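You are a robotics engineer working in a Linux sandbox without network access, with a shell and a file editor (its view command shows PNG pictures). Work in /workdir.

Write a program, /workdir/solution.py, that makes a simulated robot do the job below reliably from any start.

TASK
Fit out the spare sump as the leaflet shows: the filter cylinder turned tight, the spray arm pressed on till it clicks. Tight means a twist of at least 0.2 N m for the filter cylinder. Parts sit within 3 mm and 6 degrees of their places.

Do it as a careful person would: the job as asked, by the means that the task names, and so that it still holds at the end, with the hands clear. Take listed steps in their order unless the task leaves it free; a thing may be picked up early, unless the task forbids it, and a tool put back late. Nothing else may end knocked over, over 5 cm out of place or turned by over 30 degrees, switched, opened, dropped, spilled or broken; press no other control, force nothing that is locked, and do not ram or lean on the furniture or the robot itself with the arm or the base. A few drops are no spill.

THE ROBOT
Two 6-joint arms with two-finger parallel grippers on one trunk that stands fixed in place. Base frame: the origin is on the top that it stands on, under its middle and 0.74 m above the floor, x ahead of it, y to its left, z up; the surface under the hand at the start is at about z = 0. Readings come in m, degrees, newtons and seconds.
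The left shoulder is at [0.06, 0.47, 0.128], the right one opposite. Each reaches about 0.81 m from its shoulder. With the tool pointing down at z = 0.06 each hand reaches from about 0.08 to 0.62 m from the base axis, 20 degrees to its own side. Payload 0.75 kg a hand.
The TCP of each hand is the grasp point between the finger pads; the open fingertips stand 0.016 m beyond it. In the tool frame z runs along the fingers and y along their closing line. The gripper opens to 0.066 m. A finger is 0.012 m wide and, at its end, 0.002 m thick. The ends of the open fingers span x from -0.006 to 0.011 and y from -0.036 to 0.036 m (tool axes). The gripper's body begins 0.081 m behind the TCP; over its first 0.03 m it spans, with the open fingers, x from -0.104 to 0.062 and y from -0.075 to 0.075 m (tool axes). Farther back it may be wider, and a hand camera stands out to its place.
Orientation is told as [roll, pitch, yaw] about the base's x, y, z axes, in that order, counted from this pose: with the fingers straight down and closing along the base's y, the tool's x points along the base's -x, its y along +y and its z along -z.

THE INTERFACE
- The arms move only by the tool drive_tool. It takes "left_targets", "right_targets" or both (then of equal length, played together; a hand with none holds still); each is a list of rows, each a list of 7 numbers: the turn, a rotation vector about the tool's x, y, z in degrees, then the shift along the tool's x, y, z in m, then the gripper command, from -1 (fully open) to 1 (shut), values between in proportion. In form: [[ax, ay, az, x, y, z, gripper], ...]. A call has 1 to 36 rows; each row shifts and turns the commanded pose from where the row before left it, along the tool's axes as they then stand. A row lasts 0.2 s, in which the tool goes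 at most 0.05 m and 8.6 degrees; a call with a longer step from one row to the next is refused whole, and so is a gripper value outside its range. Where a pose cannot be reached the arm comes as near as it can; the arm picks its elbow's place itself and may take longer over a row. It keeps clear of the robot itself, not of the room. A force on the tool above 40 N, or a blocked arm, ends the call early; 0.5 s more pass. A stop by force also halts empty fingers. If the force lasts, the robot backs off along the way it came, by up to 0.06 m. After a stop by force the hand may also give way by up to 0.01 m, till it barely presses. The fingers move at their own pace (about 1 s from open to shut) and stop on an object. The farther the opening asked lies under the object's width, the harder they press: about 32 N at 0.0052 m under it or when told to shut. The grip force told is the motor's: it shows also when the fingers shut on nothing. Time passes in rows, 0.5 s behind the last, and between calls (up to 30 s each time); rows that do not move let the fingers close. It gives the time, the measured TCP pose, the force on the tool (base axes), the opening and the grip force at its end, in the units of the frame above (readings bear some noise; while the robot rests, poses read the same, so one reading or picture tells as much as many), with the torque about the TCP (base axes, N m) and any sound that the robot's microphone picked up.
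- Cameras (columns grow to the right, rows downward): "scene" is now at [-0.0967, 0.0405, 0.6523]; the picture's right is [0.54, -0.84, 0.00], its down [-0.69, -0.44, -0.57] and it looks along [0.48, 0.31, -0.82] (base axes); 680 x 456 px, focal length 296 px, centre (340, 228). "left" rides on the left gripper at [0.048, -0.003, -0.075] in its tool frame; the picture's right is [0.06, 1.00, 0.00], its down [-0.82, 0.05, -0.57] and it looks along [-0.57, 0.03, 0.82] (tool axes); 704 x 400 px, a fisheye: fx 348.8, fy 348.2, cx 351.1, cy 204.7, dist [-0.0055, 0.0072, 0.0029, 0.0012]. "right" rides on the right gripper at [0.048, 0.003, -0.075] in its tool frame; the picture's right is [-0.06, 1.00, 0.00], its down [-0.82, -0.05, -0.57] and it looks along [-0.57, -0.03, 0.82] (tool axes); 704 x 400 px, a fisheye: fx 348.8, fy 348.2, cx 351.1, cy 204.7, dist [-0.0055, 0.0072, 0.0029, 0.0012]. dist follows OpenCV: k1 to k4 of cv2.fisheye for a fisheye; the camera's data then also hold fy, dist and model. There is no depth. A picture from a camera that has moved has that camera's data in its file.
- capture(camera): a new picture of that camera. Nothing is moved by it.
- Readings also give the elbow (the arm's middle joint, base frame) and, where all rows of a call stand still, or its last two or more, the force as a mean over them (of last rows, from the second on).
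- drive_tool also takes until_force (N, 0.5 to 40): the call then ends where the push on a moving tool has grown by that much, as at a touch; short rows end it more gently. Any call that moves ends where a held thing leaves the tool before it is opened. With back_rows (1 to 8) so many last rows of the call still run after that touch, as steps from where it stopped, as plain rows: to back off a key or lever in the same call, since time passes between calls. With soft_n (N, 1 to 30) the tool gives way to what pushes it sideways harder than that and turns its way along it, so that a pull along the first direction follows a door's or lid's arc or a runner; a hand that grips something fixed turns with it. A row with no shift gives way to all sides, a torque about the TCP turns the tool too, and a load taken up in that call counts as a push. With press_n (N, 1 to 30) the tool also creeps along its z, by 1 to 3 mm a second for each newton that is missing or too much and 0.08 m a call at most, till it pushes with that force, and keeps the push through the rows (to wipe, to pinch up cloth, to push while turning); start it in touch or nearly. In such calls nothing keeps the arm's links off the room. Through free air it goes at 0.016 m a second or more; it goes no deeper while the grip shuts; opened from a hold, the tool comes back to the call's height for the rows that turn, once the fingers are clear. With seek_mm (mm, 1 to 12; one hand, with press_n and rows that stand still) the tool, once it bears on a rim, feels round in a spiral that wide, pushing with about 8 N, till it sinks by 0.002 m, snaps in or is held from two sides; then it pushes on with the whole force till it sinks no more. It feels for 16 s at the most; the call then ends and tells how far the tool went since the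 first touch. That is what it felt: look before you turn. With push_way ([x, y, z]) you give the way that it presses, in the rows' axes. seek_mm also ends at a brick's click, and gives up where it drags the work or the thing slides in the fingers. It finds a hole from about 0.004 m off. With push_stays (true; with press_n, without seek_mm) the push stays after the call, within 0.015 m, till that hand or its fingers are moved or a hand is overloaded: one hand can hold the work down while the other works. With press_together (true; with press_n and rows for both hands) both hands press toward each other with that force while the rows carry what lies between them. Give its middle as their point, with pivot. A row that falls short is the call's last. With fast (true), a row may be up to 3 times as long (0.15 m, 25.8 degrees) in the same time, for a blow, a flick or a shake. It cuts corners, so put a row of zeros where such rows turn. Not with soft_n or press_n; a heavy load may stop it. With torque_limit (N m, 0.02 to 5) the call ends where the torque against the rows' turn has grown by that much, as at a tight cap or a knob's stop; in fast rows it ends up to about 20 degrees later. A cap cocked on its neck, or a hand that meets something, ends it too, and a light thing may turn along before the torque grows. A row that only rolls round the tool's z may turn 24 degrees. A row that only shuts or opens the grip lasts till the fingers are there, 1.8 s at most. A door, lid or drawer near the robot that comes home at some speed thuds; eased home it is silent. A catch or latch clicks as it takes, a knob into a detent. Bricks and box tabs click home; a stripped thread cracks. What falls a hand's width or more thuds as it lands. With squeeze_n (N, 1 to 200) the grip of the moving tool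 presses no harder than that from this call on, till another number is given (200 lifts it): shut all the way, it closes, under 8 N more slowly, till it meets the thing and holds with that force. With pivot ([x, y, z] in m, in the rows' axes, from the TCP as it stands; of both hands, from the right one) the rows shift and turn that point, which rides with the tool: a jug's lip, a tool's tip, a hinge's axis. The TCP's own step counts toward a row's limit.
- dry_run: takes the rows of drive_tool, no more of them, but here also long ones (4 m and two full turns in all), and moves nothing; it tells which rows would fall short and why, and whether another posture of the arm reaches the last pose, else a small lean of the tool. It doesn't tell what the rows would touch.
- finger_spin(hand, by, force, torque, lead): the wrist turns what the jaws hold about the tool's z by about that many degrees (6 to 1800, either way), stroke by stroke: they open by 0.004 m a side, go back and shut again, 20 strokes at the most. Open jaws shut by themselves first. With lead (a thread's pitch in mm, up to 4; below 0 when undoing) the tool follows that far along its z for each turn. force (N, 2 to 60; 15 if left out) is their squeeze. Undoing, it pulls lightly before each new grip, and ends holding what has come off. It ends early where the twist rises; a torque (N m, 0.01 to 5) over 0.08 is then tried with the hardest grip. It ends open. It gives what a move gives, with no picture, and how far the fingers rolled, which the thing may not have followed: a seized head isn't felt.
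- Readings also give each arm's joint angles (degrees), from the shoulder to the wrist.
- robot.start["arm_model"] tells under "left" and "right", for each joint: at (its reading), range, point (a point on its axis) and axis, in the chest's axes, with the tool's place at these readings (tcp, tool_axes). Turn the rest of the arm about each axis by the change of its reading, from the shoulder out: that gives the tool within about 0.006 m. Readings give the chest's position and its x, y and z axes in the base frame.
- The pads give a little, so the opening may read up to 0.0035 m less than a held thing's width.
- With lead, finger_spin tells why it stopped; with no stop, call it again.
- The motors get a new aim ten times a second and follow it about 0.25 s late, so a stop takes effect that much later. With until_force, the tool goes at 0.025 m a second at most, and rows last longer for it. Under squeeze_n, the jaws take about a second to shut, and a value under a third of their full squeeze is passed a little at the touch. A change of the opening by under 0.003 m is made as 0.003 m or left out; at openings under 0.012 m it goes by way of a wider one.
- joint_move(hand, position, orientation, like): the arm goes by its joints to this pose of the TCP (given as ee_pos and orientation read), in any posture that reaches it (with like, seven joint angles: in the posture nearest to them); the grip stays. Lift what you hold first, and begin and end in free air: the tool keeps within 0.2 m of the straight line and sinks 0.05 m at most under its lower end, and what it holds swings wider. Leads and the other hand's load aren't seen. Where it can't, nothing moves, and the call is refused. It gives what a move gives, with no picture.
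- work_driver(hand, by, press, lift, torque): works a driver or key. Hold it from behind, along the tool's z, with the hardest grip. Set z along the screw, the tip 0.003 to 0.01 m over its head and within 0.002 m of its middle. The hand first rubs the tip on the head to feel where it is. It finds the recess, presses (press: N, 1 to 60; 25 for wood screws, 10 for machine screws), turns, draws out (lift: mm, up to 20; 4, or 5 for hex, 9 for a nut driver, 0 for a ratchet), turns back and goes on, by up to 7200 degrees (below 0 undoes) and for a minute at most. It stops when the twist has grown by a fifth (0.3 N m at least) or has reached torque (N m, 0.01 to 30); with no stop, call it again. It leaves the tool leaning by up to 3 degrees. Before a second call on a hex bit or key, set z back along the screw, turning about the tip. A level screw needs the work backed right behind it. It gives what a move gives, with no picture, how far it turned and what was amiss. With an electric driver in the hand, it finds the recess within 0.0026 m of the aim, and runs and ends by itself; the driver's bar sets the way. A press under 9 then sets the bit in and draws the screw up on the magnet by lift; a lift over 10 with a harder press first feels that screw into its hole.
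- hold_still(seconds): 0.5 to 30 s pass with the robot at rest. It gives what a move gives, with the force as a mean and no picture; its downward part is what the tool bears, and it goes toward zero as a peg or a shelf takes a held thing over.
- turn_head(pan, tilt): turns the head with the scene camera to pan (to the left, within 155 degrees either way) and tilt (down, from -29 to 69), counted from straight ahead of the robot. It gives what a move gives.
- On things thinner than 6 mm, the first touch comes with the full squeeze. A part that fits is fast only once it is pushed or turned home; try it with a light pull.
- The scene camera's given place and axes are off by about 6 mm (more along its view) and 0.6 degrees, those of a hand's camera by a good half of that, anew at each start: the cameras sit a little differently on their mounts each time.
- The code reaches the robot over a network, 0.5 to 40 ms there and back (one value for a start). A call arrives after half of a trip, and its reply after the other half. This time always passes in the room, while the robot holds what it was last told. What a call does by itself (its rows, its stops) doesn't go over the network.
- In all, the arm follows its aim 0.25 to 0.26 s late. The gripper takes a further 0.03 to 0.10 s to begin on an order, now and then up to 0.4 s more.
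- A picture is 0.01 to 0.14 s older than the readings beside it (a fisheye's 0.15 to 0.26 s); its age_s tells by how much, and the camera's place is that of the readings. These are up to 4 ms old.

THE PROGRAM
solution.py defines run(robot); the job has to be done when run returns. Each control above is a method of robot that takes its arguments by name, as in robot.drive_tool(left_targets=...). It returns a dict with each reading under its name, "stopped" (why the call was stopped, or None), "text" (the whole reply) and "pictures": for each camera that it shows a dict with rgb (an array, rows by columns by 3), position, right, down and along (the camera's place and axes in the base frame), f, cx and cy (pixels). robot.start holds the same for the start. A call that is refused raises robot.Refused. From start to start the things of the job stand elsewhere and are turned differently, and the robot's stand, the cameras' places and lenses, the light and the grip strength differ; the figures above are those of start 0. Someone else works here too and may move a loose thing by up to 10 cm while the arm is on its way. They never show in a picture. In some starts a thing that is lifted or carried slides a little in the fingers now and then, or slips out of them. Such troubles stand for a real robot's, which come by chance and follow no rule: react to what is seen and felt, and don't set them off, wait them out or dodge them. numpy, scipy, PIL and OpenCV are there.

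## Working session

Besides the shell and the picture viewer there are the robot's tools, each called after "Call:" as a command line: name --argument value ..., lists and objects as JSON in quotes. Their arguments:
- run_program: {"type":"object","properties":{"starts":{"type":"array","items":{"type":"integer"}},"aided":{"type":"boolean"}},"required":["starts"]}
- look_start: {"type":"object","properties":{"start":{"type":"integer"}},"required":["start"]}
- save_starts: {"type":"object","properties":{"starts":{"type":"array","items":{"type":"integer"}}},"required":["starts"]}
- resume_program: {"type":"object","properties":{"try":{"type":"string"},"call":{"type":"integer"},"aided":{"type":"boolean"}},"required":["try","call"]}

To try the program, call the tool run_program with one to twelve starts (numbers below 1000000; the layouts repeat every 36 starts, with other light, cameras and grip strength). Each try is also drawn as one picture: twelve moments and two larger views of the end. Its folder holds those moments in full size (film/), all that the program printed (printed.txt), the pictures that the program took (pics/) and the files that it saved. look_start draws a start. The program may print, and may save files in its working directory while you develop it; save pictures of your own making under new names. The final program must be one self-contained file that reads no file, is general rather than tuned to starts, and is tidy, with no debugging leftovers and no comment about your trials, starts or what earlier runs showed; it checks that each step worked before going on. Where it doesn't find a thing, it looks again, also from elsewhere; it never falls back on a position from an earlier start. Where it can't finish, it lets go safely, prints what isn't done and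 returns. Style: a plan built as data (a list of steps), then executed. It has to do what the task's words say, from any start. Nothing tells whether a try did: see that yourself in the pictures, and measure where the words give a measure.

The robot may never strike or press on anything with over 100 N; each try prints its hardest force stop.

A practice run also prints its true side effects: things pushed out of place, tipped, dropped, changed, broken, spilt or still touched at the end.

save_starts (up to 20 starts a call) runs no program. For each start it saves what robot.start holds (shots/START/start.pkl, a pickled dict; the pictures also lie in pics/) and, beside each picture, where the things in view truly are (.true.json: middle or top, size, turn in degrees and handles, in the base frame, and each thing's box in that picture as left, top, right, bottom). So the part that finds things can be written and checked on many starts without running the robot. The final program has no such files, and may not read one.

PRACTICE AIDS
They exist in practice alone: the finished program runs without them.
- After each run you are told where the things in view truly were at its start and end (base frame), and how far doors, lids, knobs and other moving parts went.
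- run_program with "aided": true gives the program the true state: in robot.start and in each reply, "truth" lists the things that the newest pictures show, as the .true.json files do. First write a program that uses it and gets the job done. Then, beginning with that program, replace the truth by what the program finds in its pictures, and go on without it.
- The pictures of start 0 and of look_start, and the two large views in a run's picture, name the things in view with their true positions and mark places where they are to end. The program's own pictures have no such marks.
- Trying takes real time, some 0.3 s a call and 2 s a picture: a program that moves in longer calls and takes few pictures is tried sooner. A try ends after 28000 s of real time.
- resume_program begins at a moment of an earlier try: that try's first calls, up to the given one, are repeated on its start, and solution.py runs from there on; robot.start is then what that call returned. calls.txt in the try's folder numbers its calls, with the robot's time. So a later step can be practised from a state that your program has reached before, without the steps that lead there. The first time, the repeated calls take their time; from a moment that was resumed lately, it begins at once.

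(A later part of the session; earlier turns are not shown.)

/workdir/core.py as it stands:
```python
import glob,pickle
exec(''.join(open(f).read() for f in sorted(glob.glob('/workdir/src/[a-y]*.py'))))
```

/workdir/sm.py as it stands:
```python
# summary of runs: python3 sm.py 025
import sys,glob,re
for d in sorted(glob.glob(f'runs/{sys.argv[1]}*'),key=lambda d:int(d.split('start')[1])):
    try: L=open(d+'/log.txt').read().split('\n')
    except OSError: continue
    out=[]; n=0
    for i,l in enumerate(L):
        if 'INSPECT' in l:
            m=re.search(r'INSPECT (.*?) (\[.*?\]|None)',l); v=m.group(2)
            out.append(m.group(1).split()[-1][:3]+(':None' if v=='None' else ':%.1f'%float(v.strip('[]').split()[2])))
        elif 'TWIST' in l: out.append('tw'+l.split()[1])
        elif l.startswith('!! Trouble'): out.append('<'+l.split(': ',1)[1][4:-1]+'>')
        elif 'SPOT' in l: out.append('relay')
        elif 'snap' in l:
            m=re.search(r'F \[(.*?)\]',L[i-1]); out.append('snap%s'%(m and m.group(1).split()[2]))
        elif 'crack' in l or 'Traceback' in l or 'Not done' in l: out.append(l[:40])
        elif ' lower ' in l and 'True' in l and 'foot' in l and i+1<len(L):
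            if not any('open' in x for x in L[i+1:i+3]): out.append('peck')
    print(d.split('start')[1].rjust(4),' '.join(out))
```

```bash
cd /workdir && ls runs/032_start138 | grep -v "^d0" ; ls runs/032_start138/film; cat runs/032_start138/printed.txt | cut -c1-200 | tail; cat plansim.py | head -80
```

```text
calls.txt
film
film.png
fits.pkl
log.txt
pics
printed.txt
scene1.pkl
solution.py
00_0s.png
01_41s.png
02_71s.png
03_101s.png
04_135s.png
05_170s.png
06_226s.png
07_283s.png
08_356s.png
09_448s.png
10_563s.png
11_688s.png
Trouble as I try to set the strainer basket into the cylinder: something is in the right hand's way.
Trouble as I try to set the strainer basket into the cylinder: something is in the right hand's way.
The sump is fitted out.
"""Offline: play the plan with perfect arms and eyes, and report the least clearance of every path."""
from core import *
import sys,time,os
np.set_printoptions(suppress=True,linewidth=200)
SH={s.name:s for s in PARTS}; SH['sump']=SUMP
class R:
    Refused=KeyError
LOGS=[]; CUR={}
def clearance(job,arm,q,without):
    pts,rad=arm.room_taken(q,max(arm.gap,arm.opening) if arm.load is None else arm.gap,arm.load)
    # only leaflets and clutter and loose things (not the sump and what is fitted when setting in)
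    b=job.bench; keep=b.places
    b.places={s:p for s,p in keep.items() if s is not without and (CUR.get('kind')=='route' or (s is not SUMP and s not in b.fitted))}
    c=b.distances(pts,without)-rad; b.places=keep
    return c.min(),int(c.argmin())
def follow(arm,path):
    job=CUR['job']; w=arm.load.shape if arm.load else CUR.get('shape')
    cs=[clearance(job,arm,q,w) for q in path]
    i=int(np.argmin([c[0] for c in cs]))
    LOGS.append((CUR.get('shape'),CUR.get('kind','move'),arm.side,cs[i][0],cs[i][1],i,len(path),cs[0][0],cs[-1][0],arm.load is not None))
    arm.told_joints=path[-1]; arm.told_tool=arm.aim=arm.tool
Arm.follow=follow
Arm.settle=lambda a,t,within=0: a.move(t)
Arm.picture=lambda a: None
Arm.locate=lambda a,*x,**k: None
def lower(a,line,floor,*x,**k):
    t=line.copy(); t[2,3]=floor+0.015; a.move(t); return True
Arm.lower=lower
def set_opening(a,o):
    a.opening=o; a.gap=CUR['hold'].grip.width if o==SHUT and 'hold' in CUR else o
Arm.set_opening=set_opening
def sight(j,arm,shape,*x,**k):
    if shape.name in CUR['T']:
        p=j.bench.places[shape].copy(); p[:2,3]=CUR['T'].pop(shape.name); j.bench.found_at(shape,p)
    return j.bench.places[shape]
Job.sight=sight
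Job.watch_load=lambda *a: None
Job.see_sump=lambda j,*a,**k: j.fitter.sump
Job.sits=lambda j,*a: (True,None)
_travel=Job.travel
def travel(j,arm,goal):
    CUR['kind']='route'; arm.gap=arm.opening if arm.load is None else arm.gap
    try: _travel(j,arm,goal)
    finally: CUR['kind']='move'
Job.travel=travel
_take=Job.take
def take(j,shape,hold):
    CUR['hold']=hold; T=j.bench.places[shape]@hold.tool
    CUR['holds'].append(f"{shape.name[-6:]}:{hold.arm.side[0]} w{hold.grip.width*1e3:.0f} y{np.degrees(wrapped(np.arctan2(T[1,1],T[0,1])-np.pi/2)):.0f} t{-np.degrees(np.arcsin(T[2,0])):.0f} c{hold.cost:.1f}")
    _take(j,shape,hold)
Job.take=take
def set_in(j):
    arm,part=j.fitter,PARTS[j.fitter.load.shape]
    seat=part.seat@upright(0,0,0,j.planner.seating(arm,arm.load)[0])
    at=lambda h: raised(arm.sump@seat,h-seat[2,3])@inverse(arm.load.place)
    j.travel(arm,at(part.clear+0.025)); arm.move(at(seat[2,3]))
Job.set_in=set_in
def load(k):
    r=R(); r.start=pickle.load(open(f'shots/{k}/start.pkl','rb')); r.start.setdefault('text','')
    j=Job(r); CUR['job']=j; CUR['holds']=[]
    L,P,C=pickle.load(open(f'bench/{k}.pkl','rb'))
    j.bench.leaflets=L; j.bench.places={SH[n]:p for n,p in P.items()}; j.bench.clutter=cKDTree(C)
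    import json
    T={}
    for f in glob.glob(f'shots/{k}/pics/*.true.json'):
        t=json.load(open(f)); T.update({x['name'].replace('short ',''):x for x in t['things']})
    CUR['T']={n:x['centre'][:2] for n,x in T.items()}
    for sh,p in j.bench.places.items():
        if sh.name not in T and p[0,3]>.59: CUR['T'][sh.name]=(.608,-.338); p[:2,3]=np.array((.608,-.338))+j.bench.places[SUMP][:2,3]-(.32,-.065)
    sump=j.bench.places[SUMP]
    j.fitter=min(j.arms,key=lambda a: length(a.linkage.shoulder-sump[:3,3])); j.fitter.sump=sump
    for a in j.arms:
        o=np.sign(a.linkage.shoulder[1]); a.told_joints=a.linkage.posture(pose((0.26,o*0.54,0.30),hand_axes(o*20*DEG)))
    j.fitter.told_joints=j.fitter.linkage.posture(upright(*sump[:2,3],0.2,bearing(j.fitter.linkage.shoulder,sump[:3,3]))@pose((-0.04,0,0),TOOL_DOWN))
    return j
def play(j,only=None):
    LOGS.clear(); notes=[]
    for sh in (SCREEN,CYLINDER,BASKET,RING,SPRAY_ARM):
        CUR['shape']=sh
        if only is not None and sh is not only:
```

Call:
run_program --starts '[220,221,222,223,224,225,227,229,231,234,235,236]' --aided false

```text
start 220: the program ran to its end; ended at 458 s after 301 calls; force stops 0; side effects: none; picture: runs/033_start220/film.png
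truly, at the start (base frame, m): flat filter screen middle [0.23, 0.144, 0.011], turned 174.0 degrees; bearing ring middle [0.46, -0.205, 0.006], turned 108.0 degrees; strainer basket middle [0.368, -0.377, 0.028], turned 88.0 degrees; short spray arm middle [0.308, -0.285, 0.013], turned 3.0 degrees; filter cylinder middle [0.499, -0.323, 0.034], turned -93.0 degrees; thumb nut middle [0.26, -0.551, 0.124], turned -90.0 degrees; chrome cover middle [0.385, 0.41, 0.011], turned 90.0 degrees; chrome cover middle [0.465, 0.407, 0.011], turned 90.0 degrees; chrome cover middle [0.305, 0.407, 0.011], turned 90.0 degrees; scrap tray middle [0.26, -0.437, 0.013], turned -92.0 degrees; pump housing middle [0.246, -0.605, 0.111], turned -90.0 degrees; blue handwheel middle [0.406, 0.322, 0.008], turned -90.0 degrees; green handwheel middle [0.32, 0.322, 0.008], turned -56.0 degrees; red handwheel middle [0.492, 0.322, 0.008], turned -73.0 degrees; thumb nut middle [0.26, -0.659, 0.124], turned -90.0 degrees; stem cap middle [0.24, 0.565, 0.008], turned 90.0 degrees
truly, at the end (base frame, m): flat filter screen middle [0.32, -0.065, 0.083], turned -90.0 degrees; strainer basket middle [0.321, -0.106, 0.083], turned 90.0 degrees; short spray arm middle [0.32, -0.025, 0.141], turned -90.0 degrees; filter cylinder middle [0.32, -0.105, 0.058], turned -77.0 degrees; thumb nut middle [0.26, -0.551, 0.124], turned -90.0 degrees; pump housing middle [0.246, -0.605, 0.111], turned -90.0 degrees; thumb nut middle [0.26, -0.659, 0.124], turned -90.0 degrees; new impeller middle [0.26, -0.605, 0.099], turned -90.0 degrees; stem cap middle [0.24, 0.565, 0.008], turned 90.0 degrees; scrap tray middle [0.26, -0.437, 0.013], turned -92.0 degrees; chrome cover middle [0.305, 0.407, 0.011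], turned 90.0 degrees; leaflet middle [0.514, -0.605, 0.133], turned -90.0 degrees; chrome cover middle [0.385, 0.41, 0.011], turned 90.0 degrees; scaled impeller middle [0.245, -0.75, 0.012], turned -70.0 degrees; green handwheel middle [0.32, 0.322, 0.008], turned -56.0 degrees; chrome cover middle [0.465, 0.407, 0.011], turned 90.0 degrees
The sump is fitted out.

start 221: the program ran to its end; ended at 434 s after 295 calls; force stops 0; side effects: none; picture: runs/033_start221/film.png
truly, at the start (base frame, m): flat filter screen middle [0.262, 0.464, 0.011], turned -84.0 degrees; bearing ring middle [0.197, -0.03, 0.006], turned -52.0 degrees; strainer basket middle [0.343, -0.022, 0.028], turned 90.0 degrees; short spray arm middle [0.36, 0.077, 0.013], turned -1.0 degrees; filter cylinder middle [0.458, -0.034, 0.034], turned 24.0 degrees; thumb nut middle [0.26, -0.251, 0.124], turned -90.0 degrees; scrap tray middle [0.26, -0.137, 0.013], turned -92.0 degrees; pump housing middle [0.246, -0.305, 0.111], turned -90.0 degrees; thumb nut middle [0.26, -0.359, 0.124], turned -90.0 degrees; leaflet middle [0.514, -0.305, 0.133], turned -90.0 degrees; leaflet middle [0.611, 0.23, 0.133], turned -90.0 degrees; green handwheel middle [0.32, 0.622, 0.008], turned -56.0 degrees
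truly, at the end (base frame, m): flat filter screen middle [0.32, 0.236, 0.083], turned -90.0 degrees; strainer basket middle [0.32, 0.195, 0.083], turned -90.0 degrees; short spray arm middle [0.32, 0.275, 0.141], turned 90.0 degrees; filter cylinder middle [0.32, 0.195, 0.058], turned 9.0 degrees; thumb nut middle [0.26, -0.359, 0.124], turned -90.0 degrees; scaled impeller middle [0.245, -0.45, 0.012], turned -70.0 degrees; pump housing middle [0.246, -0.305, 0.111], turned -90.0 degrees; green handwheel middle [0.32, 0.622, 0.008], turned -56.0 degrees; blue handwheel middle [0.406, 0.622, 0.008], turned -90.0 degrees; chrome cover middle [0.305, 0.707, 0.011], turned 90.0 degrees; thumb nut middle [0.26, -0.251, 0.124], turned -90.0 degrees; chrome cover middle [0.385, 0.71, 0.011], turned 90.0 degrees; red handwheel middle [0.492, 0.622, 0.008], turned -73.0 degrees; chrome cover middle [0.465, 0.707, 0.011], turned 90.0 degrees; leaflet middle [0.514, -0.305, 0.133], turned -90.0 degrees
The sump is fitted out.

start 222: the program ran to its end; ended at 534 s after 362 calls; force stops 0; side effects: none; picture: runs/033_start222/film.png
truly, at the start (base frame, m): flat filter screen middle [0.197, 0.176, 0.011], turned -86.0 degrees; bearing ring middle [0.519, -0.326, 0.006], turned 106.0 degrees; strainer basket middle [0.366, -0.386, 0.028], turned -108.0 degrees; short spray arm middle [0.29, -0.248, 0.013], turned 6.0 degrees; filter cylinder middle [0.449, -0.144, 0.034], turned 122.0 degrees; thumb nut middle [0.26, -0.551, 0.124], turned -90.0 degrees; chrome cover middle [0.385, 0.41, 0.011], turned 90.0 degrees; chrome cover middle [0.465, 0.407, 0.011], turned 90.0 degrees; chrome cover middle [0.305, 0.407, 0.011], turned 90.0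 degrees; scrap tray middle [0.26, -0.437, 0.013], turned -92.0 degrees; blue handwheel middle [0.406, 0.322, 0.008], turned -90.0 degrees; pump housing middle [0.246, -0.605, 0.111], turned -90.0 degrees; green handwheel middle [0.32, 0.322, 0.008], turned -56.0 degrees; red handwheel middle [0.492, 0.322, 0.008], turned -73.0 degrees; stem cap middle [0.24, 0.565, 0.008], turned 90.0 degrees; leaflet middle [0.514, -0.605, 0.133], turned -90.0 degrees
truly, at the end (base frame, m): flat filter screen middle [0.32, -0.065, 0.083], turned -90.0 degrees; strainer basket middle [0.32, -0.106, 0.083], turned -90.0 degrees; short spray arm middle [0.32, -0.025, 0.141], turned 91.0 degrees; filter cylinder middle [0.32, -0.105, 0.058], turned 32.0 degrees; thumb nut middle [0.26, -0.551, 0.124], turned -90.0 degrees; pump housing middle [0.246, -0.605, 0.111], turned -90.0 degrees; thumb nut middle [0.26, -0.659, 0.124], turned -90.0 degrees; new impeller middle [0.26, -0.605, 0.099], turned -90.0 degrees; stem cap middle [0.24, 0.565, 0.008], turned 90.0 degrees; scrap tray middle [0.26, -0.437, 0.013], turned -92.0 degrees; chrome cover middle [0.305, 0.407, 0.011], turned 90.0 degrees; chrome cover middle [0.385, 0.41, 0.011], turned 90.0 degrees; leaflet middle [0.514, -0.605, 0.133], turned -90.0 degrees; scaled impeller middle [0.245, -0.75, 0.012], turned -70.0 degrees; green handwheel middle [0.32, 0.322, 0.008], turned -56.0 degrees; chrome cover middle [0.465, 0.407, 0.011], turned 90.0 degrees
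The sump is fitted out.

start 223: the program ran to its end; ended at 500 s after 308 calls; force stops 0; side effects: none; picture: runs/033_start223/film.png
truly, at the start (base frame, m): flat filter screen middle [0.349, 0.429, 0.011], turned 158.0 degrees; bearing ring middle [0.425, -0.003, 0.006], turned -114.0 degrees; strainer basket middle [0.15, -0.009, 0.028], turned -154.0 degrees; short spray arm middle [0.313, 0.076, 0.013], turned 2.0 degrees; filter cylinder middle [0.334, -0.019, 0.034], turned -95.0 degrees; thumb nut middle [0.26, -0.359, 0.124], turned -90.0 degrees; pump housing middle [0.246, -0.305, 0.111], turned -90.0 degrees; new impeller middle [0.26, -0.305, 0.099], turned -90.0 degrees; thumb nut middle [0.26, -0.251, 0.124], turned -90.0 degrees; scaled impeller middle [0.245, -0.45, 0.012], turned -70.0 degrees; leaflet middle [0.514, -0.305, 0.133], turned -90.0 degrees; leaflet middle [0.611, 0.252, 0.133], turned -89.0 degrees
truly, at the end (base frame, m): flat filter screen middle [0.321, 0.235, 0.083], turned -90.0 degrees; strainer basket middle [0.319, 0.195, 0.083], turned 90.0 degrees; short spray arm middle [0.32, 0.275, 0.141], turned 90.0 degrees; filter cylinder middle [0.32, 0.195, 0.058], turned -65.0 degrees; thumb nut middle [0.26, -0.359, 0.124], turned -90.0 degrees; scaled impeller middle [0.245, -0.45, 0.012], turned -70.0 degrees; pump housing middle [0.246, -0.305, 0.111], turned -90.0 degrees; green handwheel middle [0.32, 0.622, 0.008], turned -56.0 degrees; thumb nut middle [0.26, -0.251, 0.124], turned -90.0 degrees; chrome cover middle [0.305, 0.707, 0.011], turned 90.0 degrees; blue handwheel middle [0.406, 0.622, 0.008], turned -90.0 degrees; chrome cover middle [0.385, 0.71, 0.011], turned 90.0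 degrees; red handwheel middle [0.492, 0.622, 0.008], turned -73.0 degrees; chrome cover middle [0.465, 0.707, 0.011], turned 90.0 degrees; leaflet middle [0.514, -0.305, 0.133], turned -90.0 degrees; stem cap middle [0.24, 0.865, 0.008], turned 90.0 degrees
Trouble as I try to set the strainer basket into the cylinder: the strainer basket isn't where it was.
The sump is fitted out.

start 224: the program ran to its end; ended at 684 s after 411 calls; force stops 0; side effects: none; picture: runs/033_start224/film.png
truly, at the start (base frame, m): flat filter screen middle [0.169, 0.237, 0.011], turned 34.0 degrees; bearing ring middle [0.467, -0.236, 0.006], turned 26.0 degrees; strainer basket middle [0.207, -0.211, 0.028], turned -44.0 degrees; short spray arm middle [0.177, -0.083, 0.013], turned -3.0 degrees; filter cylinder middle [0.368, -0.175, 0.034], turned -168.0 degrees; thumb nut middle [0.26, -0.451, 0.124], turned -90.0 degrees; chrome cover middle [0.385, 0.51, 0.011], turned 90.0 degrees; blue handwheel middle [0.406, 0.422, 0.008], turned -90.0 degrees; chrome cover middle [0.465, 0.507, 0.011], turned 90.0 degrees; chrome cover middle [0.305, 0.507, 0.011], turned 90.0 degrees; green handwheel middle [0.32, 0.422, 0.008], turned -56.0 degrees; red handwheel middle [0.492, 0.422, 0.008], turned -73.0 degrees; scrap tray middle [0.26, -0.337, 0.013], turned -92.0 degrees; pump housing middle [0.246, -0.505, 0.111], turned -90.0 degrees; thumb nut middle [0.26, -0.559, 0.124], turned -90.0 degrees; leaflet middle [0.514, -0.505, 0.133], turned -90.0 degrees
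truly, at the end (base frame, m): flat filter screen middle [0.32, 0.035, 0.083], turned -90.0 degrees; strainer basket middle [0.32, -0.005, 0.083], turned 90.0 degrees; short spray arm middle [0.32, 0.075, 0.141], turned -92.0 degrees; filter cylinder middle [0.32, -0.005, 0.058], turned 86.0 degrees; thumb nut middle [0.26, -0.559, 0.124], turned -90.0 degrees; thumb nut middle [0.26, -0.451, 0.124], turned -90.0 degrees; pump housing middle [0.246, -0.505, 0.111], turned -90.0 degrees; new impeller middle [0.26, -0.505, 0.099], turned -90.0 degrees; chrome cover middle [0.305, 0.507, 0.011], turned 90.0 degrees; scaled impeller middle [0.245, -0.65, 0.012], turned -70.0 degrees; chrome cover middle [0.385, 0.51, 0.011], turned 90.0 degrees; stem cap middle [0.24, 0.665, 0.008], turned 90.0 degrees; green handwheel middle [0.32, 0.422, 0.008], turned -56.0 degrees; leaflet middle [0.514, -0.505, 0.133], turned -90.0 degrees; blue handwheel middle [0.406, 0.422, 0.008], turned -90.0 degrees; chrome cover middle [0.465, 0.507, 0.011], turned 90.0 degrees
The sump is fitted out.

start 225: the program ran to its end; ended at 544 s after 338 calls; force stops 0; side effects: none; picture: runs/033_start225/film.png
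truly, at the start (base frame, m): flat filter screen middle [0.343, 0.13, 0.011], turned -38.0 degrees; bearing ring middle [0.106, -0.219, 0.006], turned 105.0 degrees; strainer basket middle [0.448, -0.308, 0.028], turned 18.0 degrees; short spray arm middle [0.36, -0.223, 0.013], turned -1.0 degrees; filter cylinder middle [0.457, -0.138, 0.034], turned 61.0 degrees; thumb nut middle [0.26, -0.551, 0.124], turned -90.0 degrees; chrome cover middle [0.385, 0.41, 0.011], turned 90.0 degrees; chrome cover middle [0.465, 0.407, 0.011], turned 90.0 degrees; chrome cover middle [0.305, 0.407, 0.011], turned 90.0 degrees; scrap tray middle [0.26, -0.437, 0.013], turned -92.0 degrees; pump housing middle [0.246, -0.605, 0.111], turned -90.0 degrees; blue handwheel middle [0.406, 0.322, 0.008], turned -90.0 degrees; green handwheel middle [0.32, 0.322, 0.008], turned -56.0 degrees; red handwheel middle [0.492, 0.322, 0.008], turned -73.0 degrees; stem cap middle [0.24, 0.565, 0.008], turned 90.0 degrees; thumb nut middle [0.26, -0.659, 0.124], turned -90.0 degrees
truly, at the end (base frame, m): flat filter screen middle [0.32, -0.065, 0.083], turned -90.0 degrees; bearing ring middle [0.32, -0.025, 0.122], turned -105.0 degrees; strainer basket middle [0.321, -0.105, 0.083], turned -90.0 degrees; short spray arm middle [0.32, -0.025, 0.141], turned -90.0 degrees; filter cylinder middle [0.32, -0.105, 0.058], turned -29.0 degrees; thumb nut middle [0.26, -0.551, 0.124], turned -90.0 degrees; pump housing middle [0.246, -0.605, 0.111], turned -90.0 degrees; thumb nut middle [0.26, -0.659, 0.124], turned -90.0 degrees; new impeller middle [0.26, -0.605, 0.099], turned -90.0 degrees; stem cap middle [0.24, 0.565, 0.008], turned 90.0 degrees; scrap tray middle [0.26, -0.437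, 0.013], turned -92.0 degrees; chrome cover middle [0.305, 0.407, 0.011], turned 90.0 degrees; leaflet middle [0.514, -0.605, 0.133], turned -90.0 degrees; chrome cover middle [0.385, 0.41, 0.011], turned 90.0 degrees; scaled impeller middle [0.245, -0.75, 0.012], turned -70.0 degrees; green handwheel middle [0.32, 0.322, 0.008], turned -56.0 degrees
The sump is fitted out.

start 227: the program ran to its end; ended at 444 s after 300 calls; force stops 0; side effects: none; picture: runs/033_start227/film.png
truly, at the start (base frame, m): flat filter screen middle [0.33, 0.088, 0.011], turned -62.0 degrees; bearing ring middle [0.258, -0.378, 0.006], turned 155.0 degrees; strainer basket middle [0.373, -0.367, 0.028], turned -52.0 degrees; short spray arm middle [0.271, -0.27, 0.013], turned -4.0 degrees; filter cylinder middle [0.499, -0.37, 0.034], turned -99.0 degrees; stem cap middle [0.24, 0.515, 0.008], turned 90.0 degrees; chrome cover middle [0.305, 0.357, 0.011], turned 90.0 degrees; chrome cover middle [0.385, 0.36, 0.011], turned 90.0 degrees; thumb nut middle [0.26, -0.601, 0.124], turned -90.0 degrees; chrome cover middle [0.465, 0.357, 0.011], turned 90.0 degrees; green handwheel middle [0.32, 0.272, 0.008], turned -56.0 degrees; scrap tray middle [0.26, -0.487, 0.013], turned -92.0 degrees; blue handwheel middle [0.406, 0.272, 0.008], turned -90.0 degrees; leaflet middle [0.618, 0.575, 0.133], turned -90.0 degrees; red handwheel middle [0.492, 0.272, 0.008], turned -73.0 degrees; pump housing middle [0.247, -0.655, 0.111], turned -90.0 degrees
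truly, at the end (base frame, m): flat filter screen middle [0.32, -0.115, 0.083], turned -90.0 degrees; strainer basket middle [0.321, -0.155, 0.083], turned 90.0 degrees; short spray arm middle [0.32, -0.075, 0.141], turned -89.0 degrees; filter cylinder middle [0.32, -0.155, 0.058], turned -100.0 degrees; thumb nut middle [0.26, -0.601, 0.124], turned -90.0 degrees; pump housing middle [0.247, -0.655, 0.111], turned -90.0 degrees; new impeller middle [0.26, -0.655, 0.099], turned -90.0 degrees; thumb nut middle [0.26, -0.709, 0.124], turned -90.0 degrees; stem cap middle [0.24, 0.515, 0.008], turned 90.0 degrees; scrap tray middle [0.26, -0.487, 0.013], turned -92.0 degrees; chrome cover middle [0.305, 0.357, 0.011], turned 90.0 degrees; leaflet middle [0.514, -0.655, 0.133], turned -90.0 degrees; chrome cover middle [0.385, 0.36, 0.011], turned 90.0 degrees; scaled impeller middle [0.245, -0.8, 0.012], turned -70.0 degrees; chrome cover middle [0.465, 0.357, 0.011], turned 90.0 degrees; green handwheel middle [0.32, 0.272, 0.008], turned -56.0 degrees
The sump is fitted out.

start 229: the program ran to its end; ended at 548 s after 352 calls; force stops 0; side effects: none; picture: runs/033_start229/film.png
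truly, at the start (base frame, m): flat filter screen middle [0.307, 0.179, 0.011], turned 91.0 degrees; bearing ring middle [0.166, -0.354, 0.006], turned -135.0 degrees; strainer basket middle [0.357, -0.331, 0.028], turned -105.0 degrees; short spray arm middle [0.297, -0.227, 0.013], turned -9.0 degrees; filter cylinder middle [0.494, -0.328, 0.034], turned 84.0 degrees; thumb nut middle [0.26, -0.551, 0.124], turned -90.0 degrees; pump housing middle [0.246, -0.605, 0.111], turned -90.0 degrees; chrome cover middle [0.305, 0.407, 0.011], turned 90.0 degrees; chrome cover middle [0.385, 0.41, 0.011], turned 90.0 degrees; thumb nut middle [0.26, -0.659, 0.124], turned -90.0 degrees; stem cap middle [0.24, 0.565, 0.008], turned 90.0 degrees; scrap tray middle [0.26, -0.437, 0.013], turned -92.0 degrees; green handwheel middle [0.32, 0.322, 0.008], turned -56.0 degrees; chrome cover middle [0.465, 0.407, 0.011], turned 90.0 degrees; blue handwheel middle [0.406, 0.322, 0.008], turned -90.0 degrees; leaflet middle [0.514, -0.605, 0.133], turned -90.0 degrees
truly, at the end (base frame, m): flat filter screen middle [0.32, -0.065, 0.083], turned -90.0 degrees; strainer basket middle [0.32, -0.106, 0.083], turned -90.0 degrees; short spray arm middle [0.32, -0.025, 0.141], turned -90.0 degrees; filter cylinder middle [0.32, -0.105, 0.058], turned 23.0 degrees; thumb nut middle [0.26, -0.551, 0.124], turned -90.0 degrees; pump housing middle [0.246, -0.605, 0.111], turned -90.0 degrees; thumb nut middle [0.26, -0.659, 0.124], turned -90.0 degrees; new impeller middle [0.26, -0.605, 0.099], turned -90.0 degrees; stem cap middle [0.24, 0.565, 0.008], turned 90.0 degrees; scrap tray middle [0.26, -0.437, 0.013], turned -92.0 degrees; chrome cover middle [0.305, 0.407, 0.011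], turned 90.0 degrees; leaflet middle [0.514, -0.605, 0.133], turned -90.0 degrees; chrome cover middle [0.385, 0.41, 0.011], turned 90.0 degrees; scaled impeller middle [0.245, -0.75, 0.012], turned -70.0 degrees; green handwheel middle [0.32, 0.322, 0.008], turned -56.0 degrees; chrome cover middle [0.465, 0.407, 0.011], turned 90.0 degrees
Trouble as I try to lay the flat filter screen into the sump: the flat filter screen slipped out of the fingers.
The sump is fitted out.

start 231: the program ran to its end; ended at 522 s after 362 calls; force stops 0; side effects: none; picture: runs/033_start231/film.png
truly, at the start (base frame, m): flat filter screen middle [0.398, 0.466, 0.011], turned -88.0 degrees; bearing ring middle [0.211, -0.012, 0.006], turned -131.0 degrees; strainer basket middle [0.367, -0.057, 0.028], turned -99.0 degrees; short spray arm middle [0.358, 0.081, 0.013], turned 2.0 degrees; filter cylinder middle [0.493, -0.031, 0.034], turned 75.0 degrees; thumb nut middle [0.26, -0.251, 0.124], turned -90.0 degrees; scrap tray middle [0.26, -0.137, 0.013], turned -92.0 degrees; pump housing middle [0.246, -0.305, 0.111], turned -90.0 degrees; thumb nut middle [0.26, -0.359, 0.124], turned -90.0 degrees; leaflet middle [0.514, -0.305, 0.133], turned -90.0 degrees; leaflet middle [0.616, 0.235, 0.133], turned -90.0 degrees
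truly, at the end (base frame, m): flat filter screen middle [0.321, 0.235, 0.083], turned -90.0 degrees; strainer basket middle [0.319, 0.195, 0.083], turned 90.0 degrees; short spray arm middle [0.32, 0.275, 0.141], turned 88.0 degrees; filter cylinder middle [0.32, 0.195, 0.058], turned 118.0 degrees; thumb nut middle [0.26, -0.359, 0.124], turned -90.0 degrees; scaled impeller middle [0.245, -0.45, 0.012], turned -70.0 degrees; pump housing middle [0.246, -0.305, 0.111], turned -90.0 degrees; green handwheel middle [0.32, 0.622, 0.008], turned -56.0 degrees; thumb nut middle [0.26, -0.251, 0.124], turned -90.0 degrees; chrome cover middle [0.305, 0.707, 0.011], turned 90.0 degrees; blue handwheel middle [0.406, 0.622, 0.008], turned -90.0 degrees; chrome cover middle [0.385, 0.71, 0.011], turned 90.0 degrees; red handwheel middle [0.492, 0.622, 0.008], turned -73.0 degrees; chrome cover middle [0.465, 0.707, 0.011], turned 90.0 degrees; leaflet middle [0.514, -0.305, 0.133], turned -90.0 degrees; stem cap middle [0.24, 0.865, 0.008], turned 90.0 degrees
The sump is fitted out.

start 234: the program ran to its end; ended at 470 s after 324 calls; force stops 0; side effects: none; picture: runs/033_start234/film.png
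truly, at the start (base frame, m): flat filter screen middle [0.306, 0.46, 0.011], turned -78.0 degrees; bearing ring middle [0.204, -0.044, 0.006], turned -1.0 degrees; strainer basket middle [0.336, -0.018, 0.028], turned 78.0 degrees; short spray arm middle [0.323, 0.073, 0.013], turned -3.0 degrees; filter cylinder middle [0.418, -0.04, 0.034], turned -99.0 degrees; thumb nut middle [0.26, -0.359, 0.124], turned -90.0 degrees; pump housing middle [0.246, -0.305, 0.111], turned -90.0 degrees; thumb nut middle [0.26, -0.251, 0.124], turned -90.0 degrees; scaled impeller middle [0.245, -0.45, 0.012], turned -70.0 degrees; leaflet middle [0.621, 0.228, 0.133], turned -90.0 degrees; leaflet middle [0.514, -0.305, 0.133], turned -90.0 degrees; green handwheel middle [0.32, 0.622, 0.008], turned -56.0 degrees; blue handwheel middle [0.406, 0.622, 0.008], turned -90.0 degrees; red handwheel middle [0.492, 0.622, 0.008], turned -73.0 degrees
truly, at the end (base frame, m): flat filter screen middle [0.32, 0.235, 0.083], turned -91.0 degrees; strainer basket middle [0.319, 0.194, 0.083], turned -92.0 degrees; short spray arm middle [0.32, 0.275, 0.141], turned -91.0 degrees; filter cylinder middle [0.32, 0.195, 0.058], turned -160.0 degrees; thumb nut middle [0.26, -0.359, 0.124], turned -90.0 degrees; scaled impeller middle [0.245, -0.45, 0.012], turned -70.0 degrees; pump housing middle [0.246, -0.305, 0.111], turned -90.0 degrees; green handwheel middle [0.32, 0.622, 0.008], turned -56.0 degrees; chrome cover middle [0.305, 0.707, 0.011], turned 90.0 degrees; blue handwheel middle [0.406, 0.622, 0.008], turned -90.0 degrees; thumb nut middle [0.26, -0.251, 0.124], turned -90.0 degrees; chrome cover middle [0.385, 0.71, 0.011], turned 90.0 degrees; red handwheel middle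 [0.492, 0.622, 0.008], turned -73.0 degrees; chrome cover middle [0.465, 0.707, 0.011], turned 90.0 degrees; leaflet middle [0.514, -0.305, 0.133], turned -90.0 degrees; stem cap middle [0.24, 0.865, 0.008], turned 90.0 degrees
Trouble as I try to lay the flat filter screen into the sump: the flat filter screen slipped out of the fingers.
The sump is fitted out.

start 235: the program ran to its end; ended at 421 s after 293 calls; force stops 0; side effects: none; picture: runs/033_start235/film.png
truly, at the start (base frame, m): flat filter screen middle [0.353, 0.436, 0.011], turned -112.0 degrees; bearing ring middle [0.136, 0.0, 0.006], turned 140.0 degrees; strainer basket middle [0.351, -0.026, 0.028], turned -133.0 degrees; short spray arm middle [0.343, 0.079, 0.013], turned -3.0 degrees; filter cylinder middle [0.443, -0.02, 0.034], turned -79.0 degrees; thumb nut middle [0.26, -0.359, 0.124], turned -90.0 degrees; pump housing middle [0.246, -0.305, 0.111], turned -90.0 degrees; new impeller middle [0.26, -0.305, 0.099], turned -90.0 degrees; thumb nut middle [0.26, -0.251, 0.124], turned -90.0 degrees; scaled impeller middle [0.245, -0.45, 0.012], turned -70.0 degrees; leaflet middle [0.514, -0.305, 0.133], turned -90.0 degrees; leaflet middle [0.619, 0.235, 0.133], turned -90.0 degrees
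truly, at the end (base frame, m): flat filter screen middle [0.32, 0.235, 0.083], turned -90.0 degrees; strainer basket middle [0.32, 0.196, 0.083], turned 88.0 degrees; short spray arm middle [0.32, 0.275, 0.141], turned -90.0 degrees; filter cylinder middle [0.32, 0.195, 0.058], turned -139.0 degrees; thumb nut middle [0.26, -0.359, 0.124], turned -90.0 degrees; scaled impeller middle [0.245, -0.45, 0.012], turned -70.0 degrees; pump housing middle [0.246, -0.305, 0.111], turned -90.0 degrees; green handwheel middle [0.32, 0.622, 0.008], turned -56.0 degrees; blue handwheel middle [0.406, 0.622, 0.008], turned -90.0 degrees; chrome cover middle [0.305, 0.707, 0.011], turned 90.0 degrees; thumb nut middle [0.26, -0.251, 0.124], turned -90.0 degrees; chrome cover middle [0.385, 0.71, 0.011], turned 90.0 degrees; red handwheel middle [0.492, 0.622, 0.008], turned -73.0 degrees; chrome cover middle [0.465, 0.707, 0.011], turned 90.0 degrees; leaflet middle [0.514, -0.305, 0.133], turned -90.0 degrees; stem cap middle [0.24, 0.865, 0.008], turned 90.0 degrees
The sump is fitted out.

start 236: the program ran to its end; ended at 469 s after 310 calls; force stops 0; side effects: none; picture: runs/033_start236/film.png
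truly, at the start (base frame, m): flat filter screen middle [0.385, 0.46, 0.011], turned -78.0 degrees; bearing ring middle [0.157, 0.038, 0.006], turned -113.0 degrees; strainer basket middle [0.448, -0.029, 0.028], turned -149.0 degrees; short spray arm middle [0.36, 0.077, 0.013], turned -1.0 degrees; filter cylinder middle [0.361, -0.089, 0.034], turned -89.0 degrees; thumb nut middle [0.26, -0.251, 0.124], turned -90.0 degrees; scrap tray middle [0.26, -0.137, 0.013], turned -92.0 degrees; pump housing middle [0.246, -0.305, 0.111], turned -90.0 degrees; thumb nut middle [0.26, -0.359, 0.124], turned -90.0 degrees; leaflet middle [0.616, 0.226, 0.133], turned -89.0 degrees; leaflet middle [0.514, -0.305, 0.133], turned -90.0 degrees; green handwheel middle [0.32, 0.622, 0.008], turned -56.0 degrees
truly, at the end (base frame, m): flat filter screen middle [0.32, 0.234, 0.083], turned -90.0 degrees; strainer basket middle [0.321, 0.196, 0.083], turned -89.0 degrees; short spray arm middle [0.32, 0.275, 0.141], turned -91.0 degrees; filter cylinder middle [0.32, 0.195, 0.058], turned -134.0 degrees; thumb nut middle [0.26, -0.359, 0.124], turned -90.0 degrees; scaled impeller middle [0.245, -0.45, 0.012], turned -70.0 degrees; pump housing middle [0.246, -0.305, 0.111], turned -90.0 degrees; green handwheel middle [0.32, 0.622, 0.008], turned -56.0 degrees; thumb nut middle [0.26, -0.251, 0.124], turned -90.0 degrees; chrome cover middle [0.305, 0.707, 0.011], turned 90.0 degrees; blue handwheel middle [0.406, 0.622, 0.008], turned -90.0 degrees; chrome cover middle [0.385, 0.71, 0.011], turned 90.0 degrees; red handwheel middle [0.492, 0.622, 0.008], turned -73.0 degrees; chrome cover middle [0.465, 0.707, 0.011], turned 90.0 degrees; leaflet middle [0.514, -0.305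, 0.133], turned -90.0 degrees; stem cap middle [0.24, 0.865, 0.008], turned 90.0 degrees
The sump is fitted out.
```

```bash
cd /workdir; python3 sm.py 033 | cut -c1-240 | tail -14
```

```text
 220 scr:73.4 cyl:26.4 twNone tw77 tw1 cyl:23.5 bas:54.9 rin:116.1 arm:128.1 snap19.7 arm:126.9
 221 scr:72.8 cyl:26.4 twNone tw77 tw3 cyl:23.6 bas:55.1 rin:117.1 arm:128.3 snap26.1 arm:126.8
 222 relay peck scr:73.8 cyl:26.3 twNone tw76 tw0 cyl:23.4 bas:55.1 rin:116.7 arm:128.1 snap29.8 arm:127.0
 223 scr:73.3 cyl:26.3 twNone tw78 tw1 cyl:23.7 <strainer basket isn't where it was> bas:55.2 rin:123.6 rin:117.2 arm:128.1 snap23.5 arm:126.9
 224 scr:72.1 relay cyl:26.0 twNone twNone tw45 tw2 cyl:23.4 relay bas:55.5 relay rin:116.5 arm:128.4 snap28.2 arm:127.0
 225 relay scr:72.6 cyl:26.1 twNone tw90 tw1 cyl:23.1 bas:55.1 rin:117.3 arm:127.9 snap25. arm:126.8
 227 scr:72.8 cyl:26.2 twNone tw94 tw2 cyl:23.5 bas:55.3 rin:116.9 arm:128.2 snap25.1 arm:127.1
 229 relay <flat filter screen slipped out of the fingers> scr:73.3 cyl:26.2 twNone tw95 tw5 cyl:23.1 bas:55.2 peck rin:116.5 arm:128.2 snap20.5 arm:127.0
 231 scr:74.2 relay cyl:25.8 twNone tw76 tw1 cyl:23.3 bas:56.0 rin:116.6 arm:128.3 snap30.1 arm:127.1
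 234 <flat filter screen slipped out of the fingers> scr:72.8 cyl:26.3 twNone tw84 tw0 cyl:23.3 bas:55.4 rin:118.0 arm:128.2 snap21. arm:127.0
 235 scr:74.2 cyl:26.0 twNone tw77 tw2 cyl:23.1 bas:55.7 rin:116.6 arm:128.1 snap20. arm:126.7
 236 scr:72.9 cyl:26.4 twNone tw90 tw0 cyl:23.8 bas:54.4 rin:117.2 arm:128.1 snap24.7 arm:126.9
```

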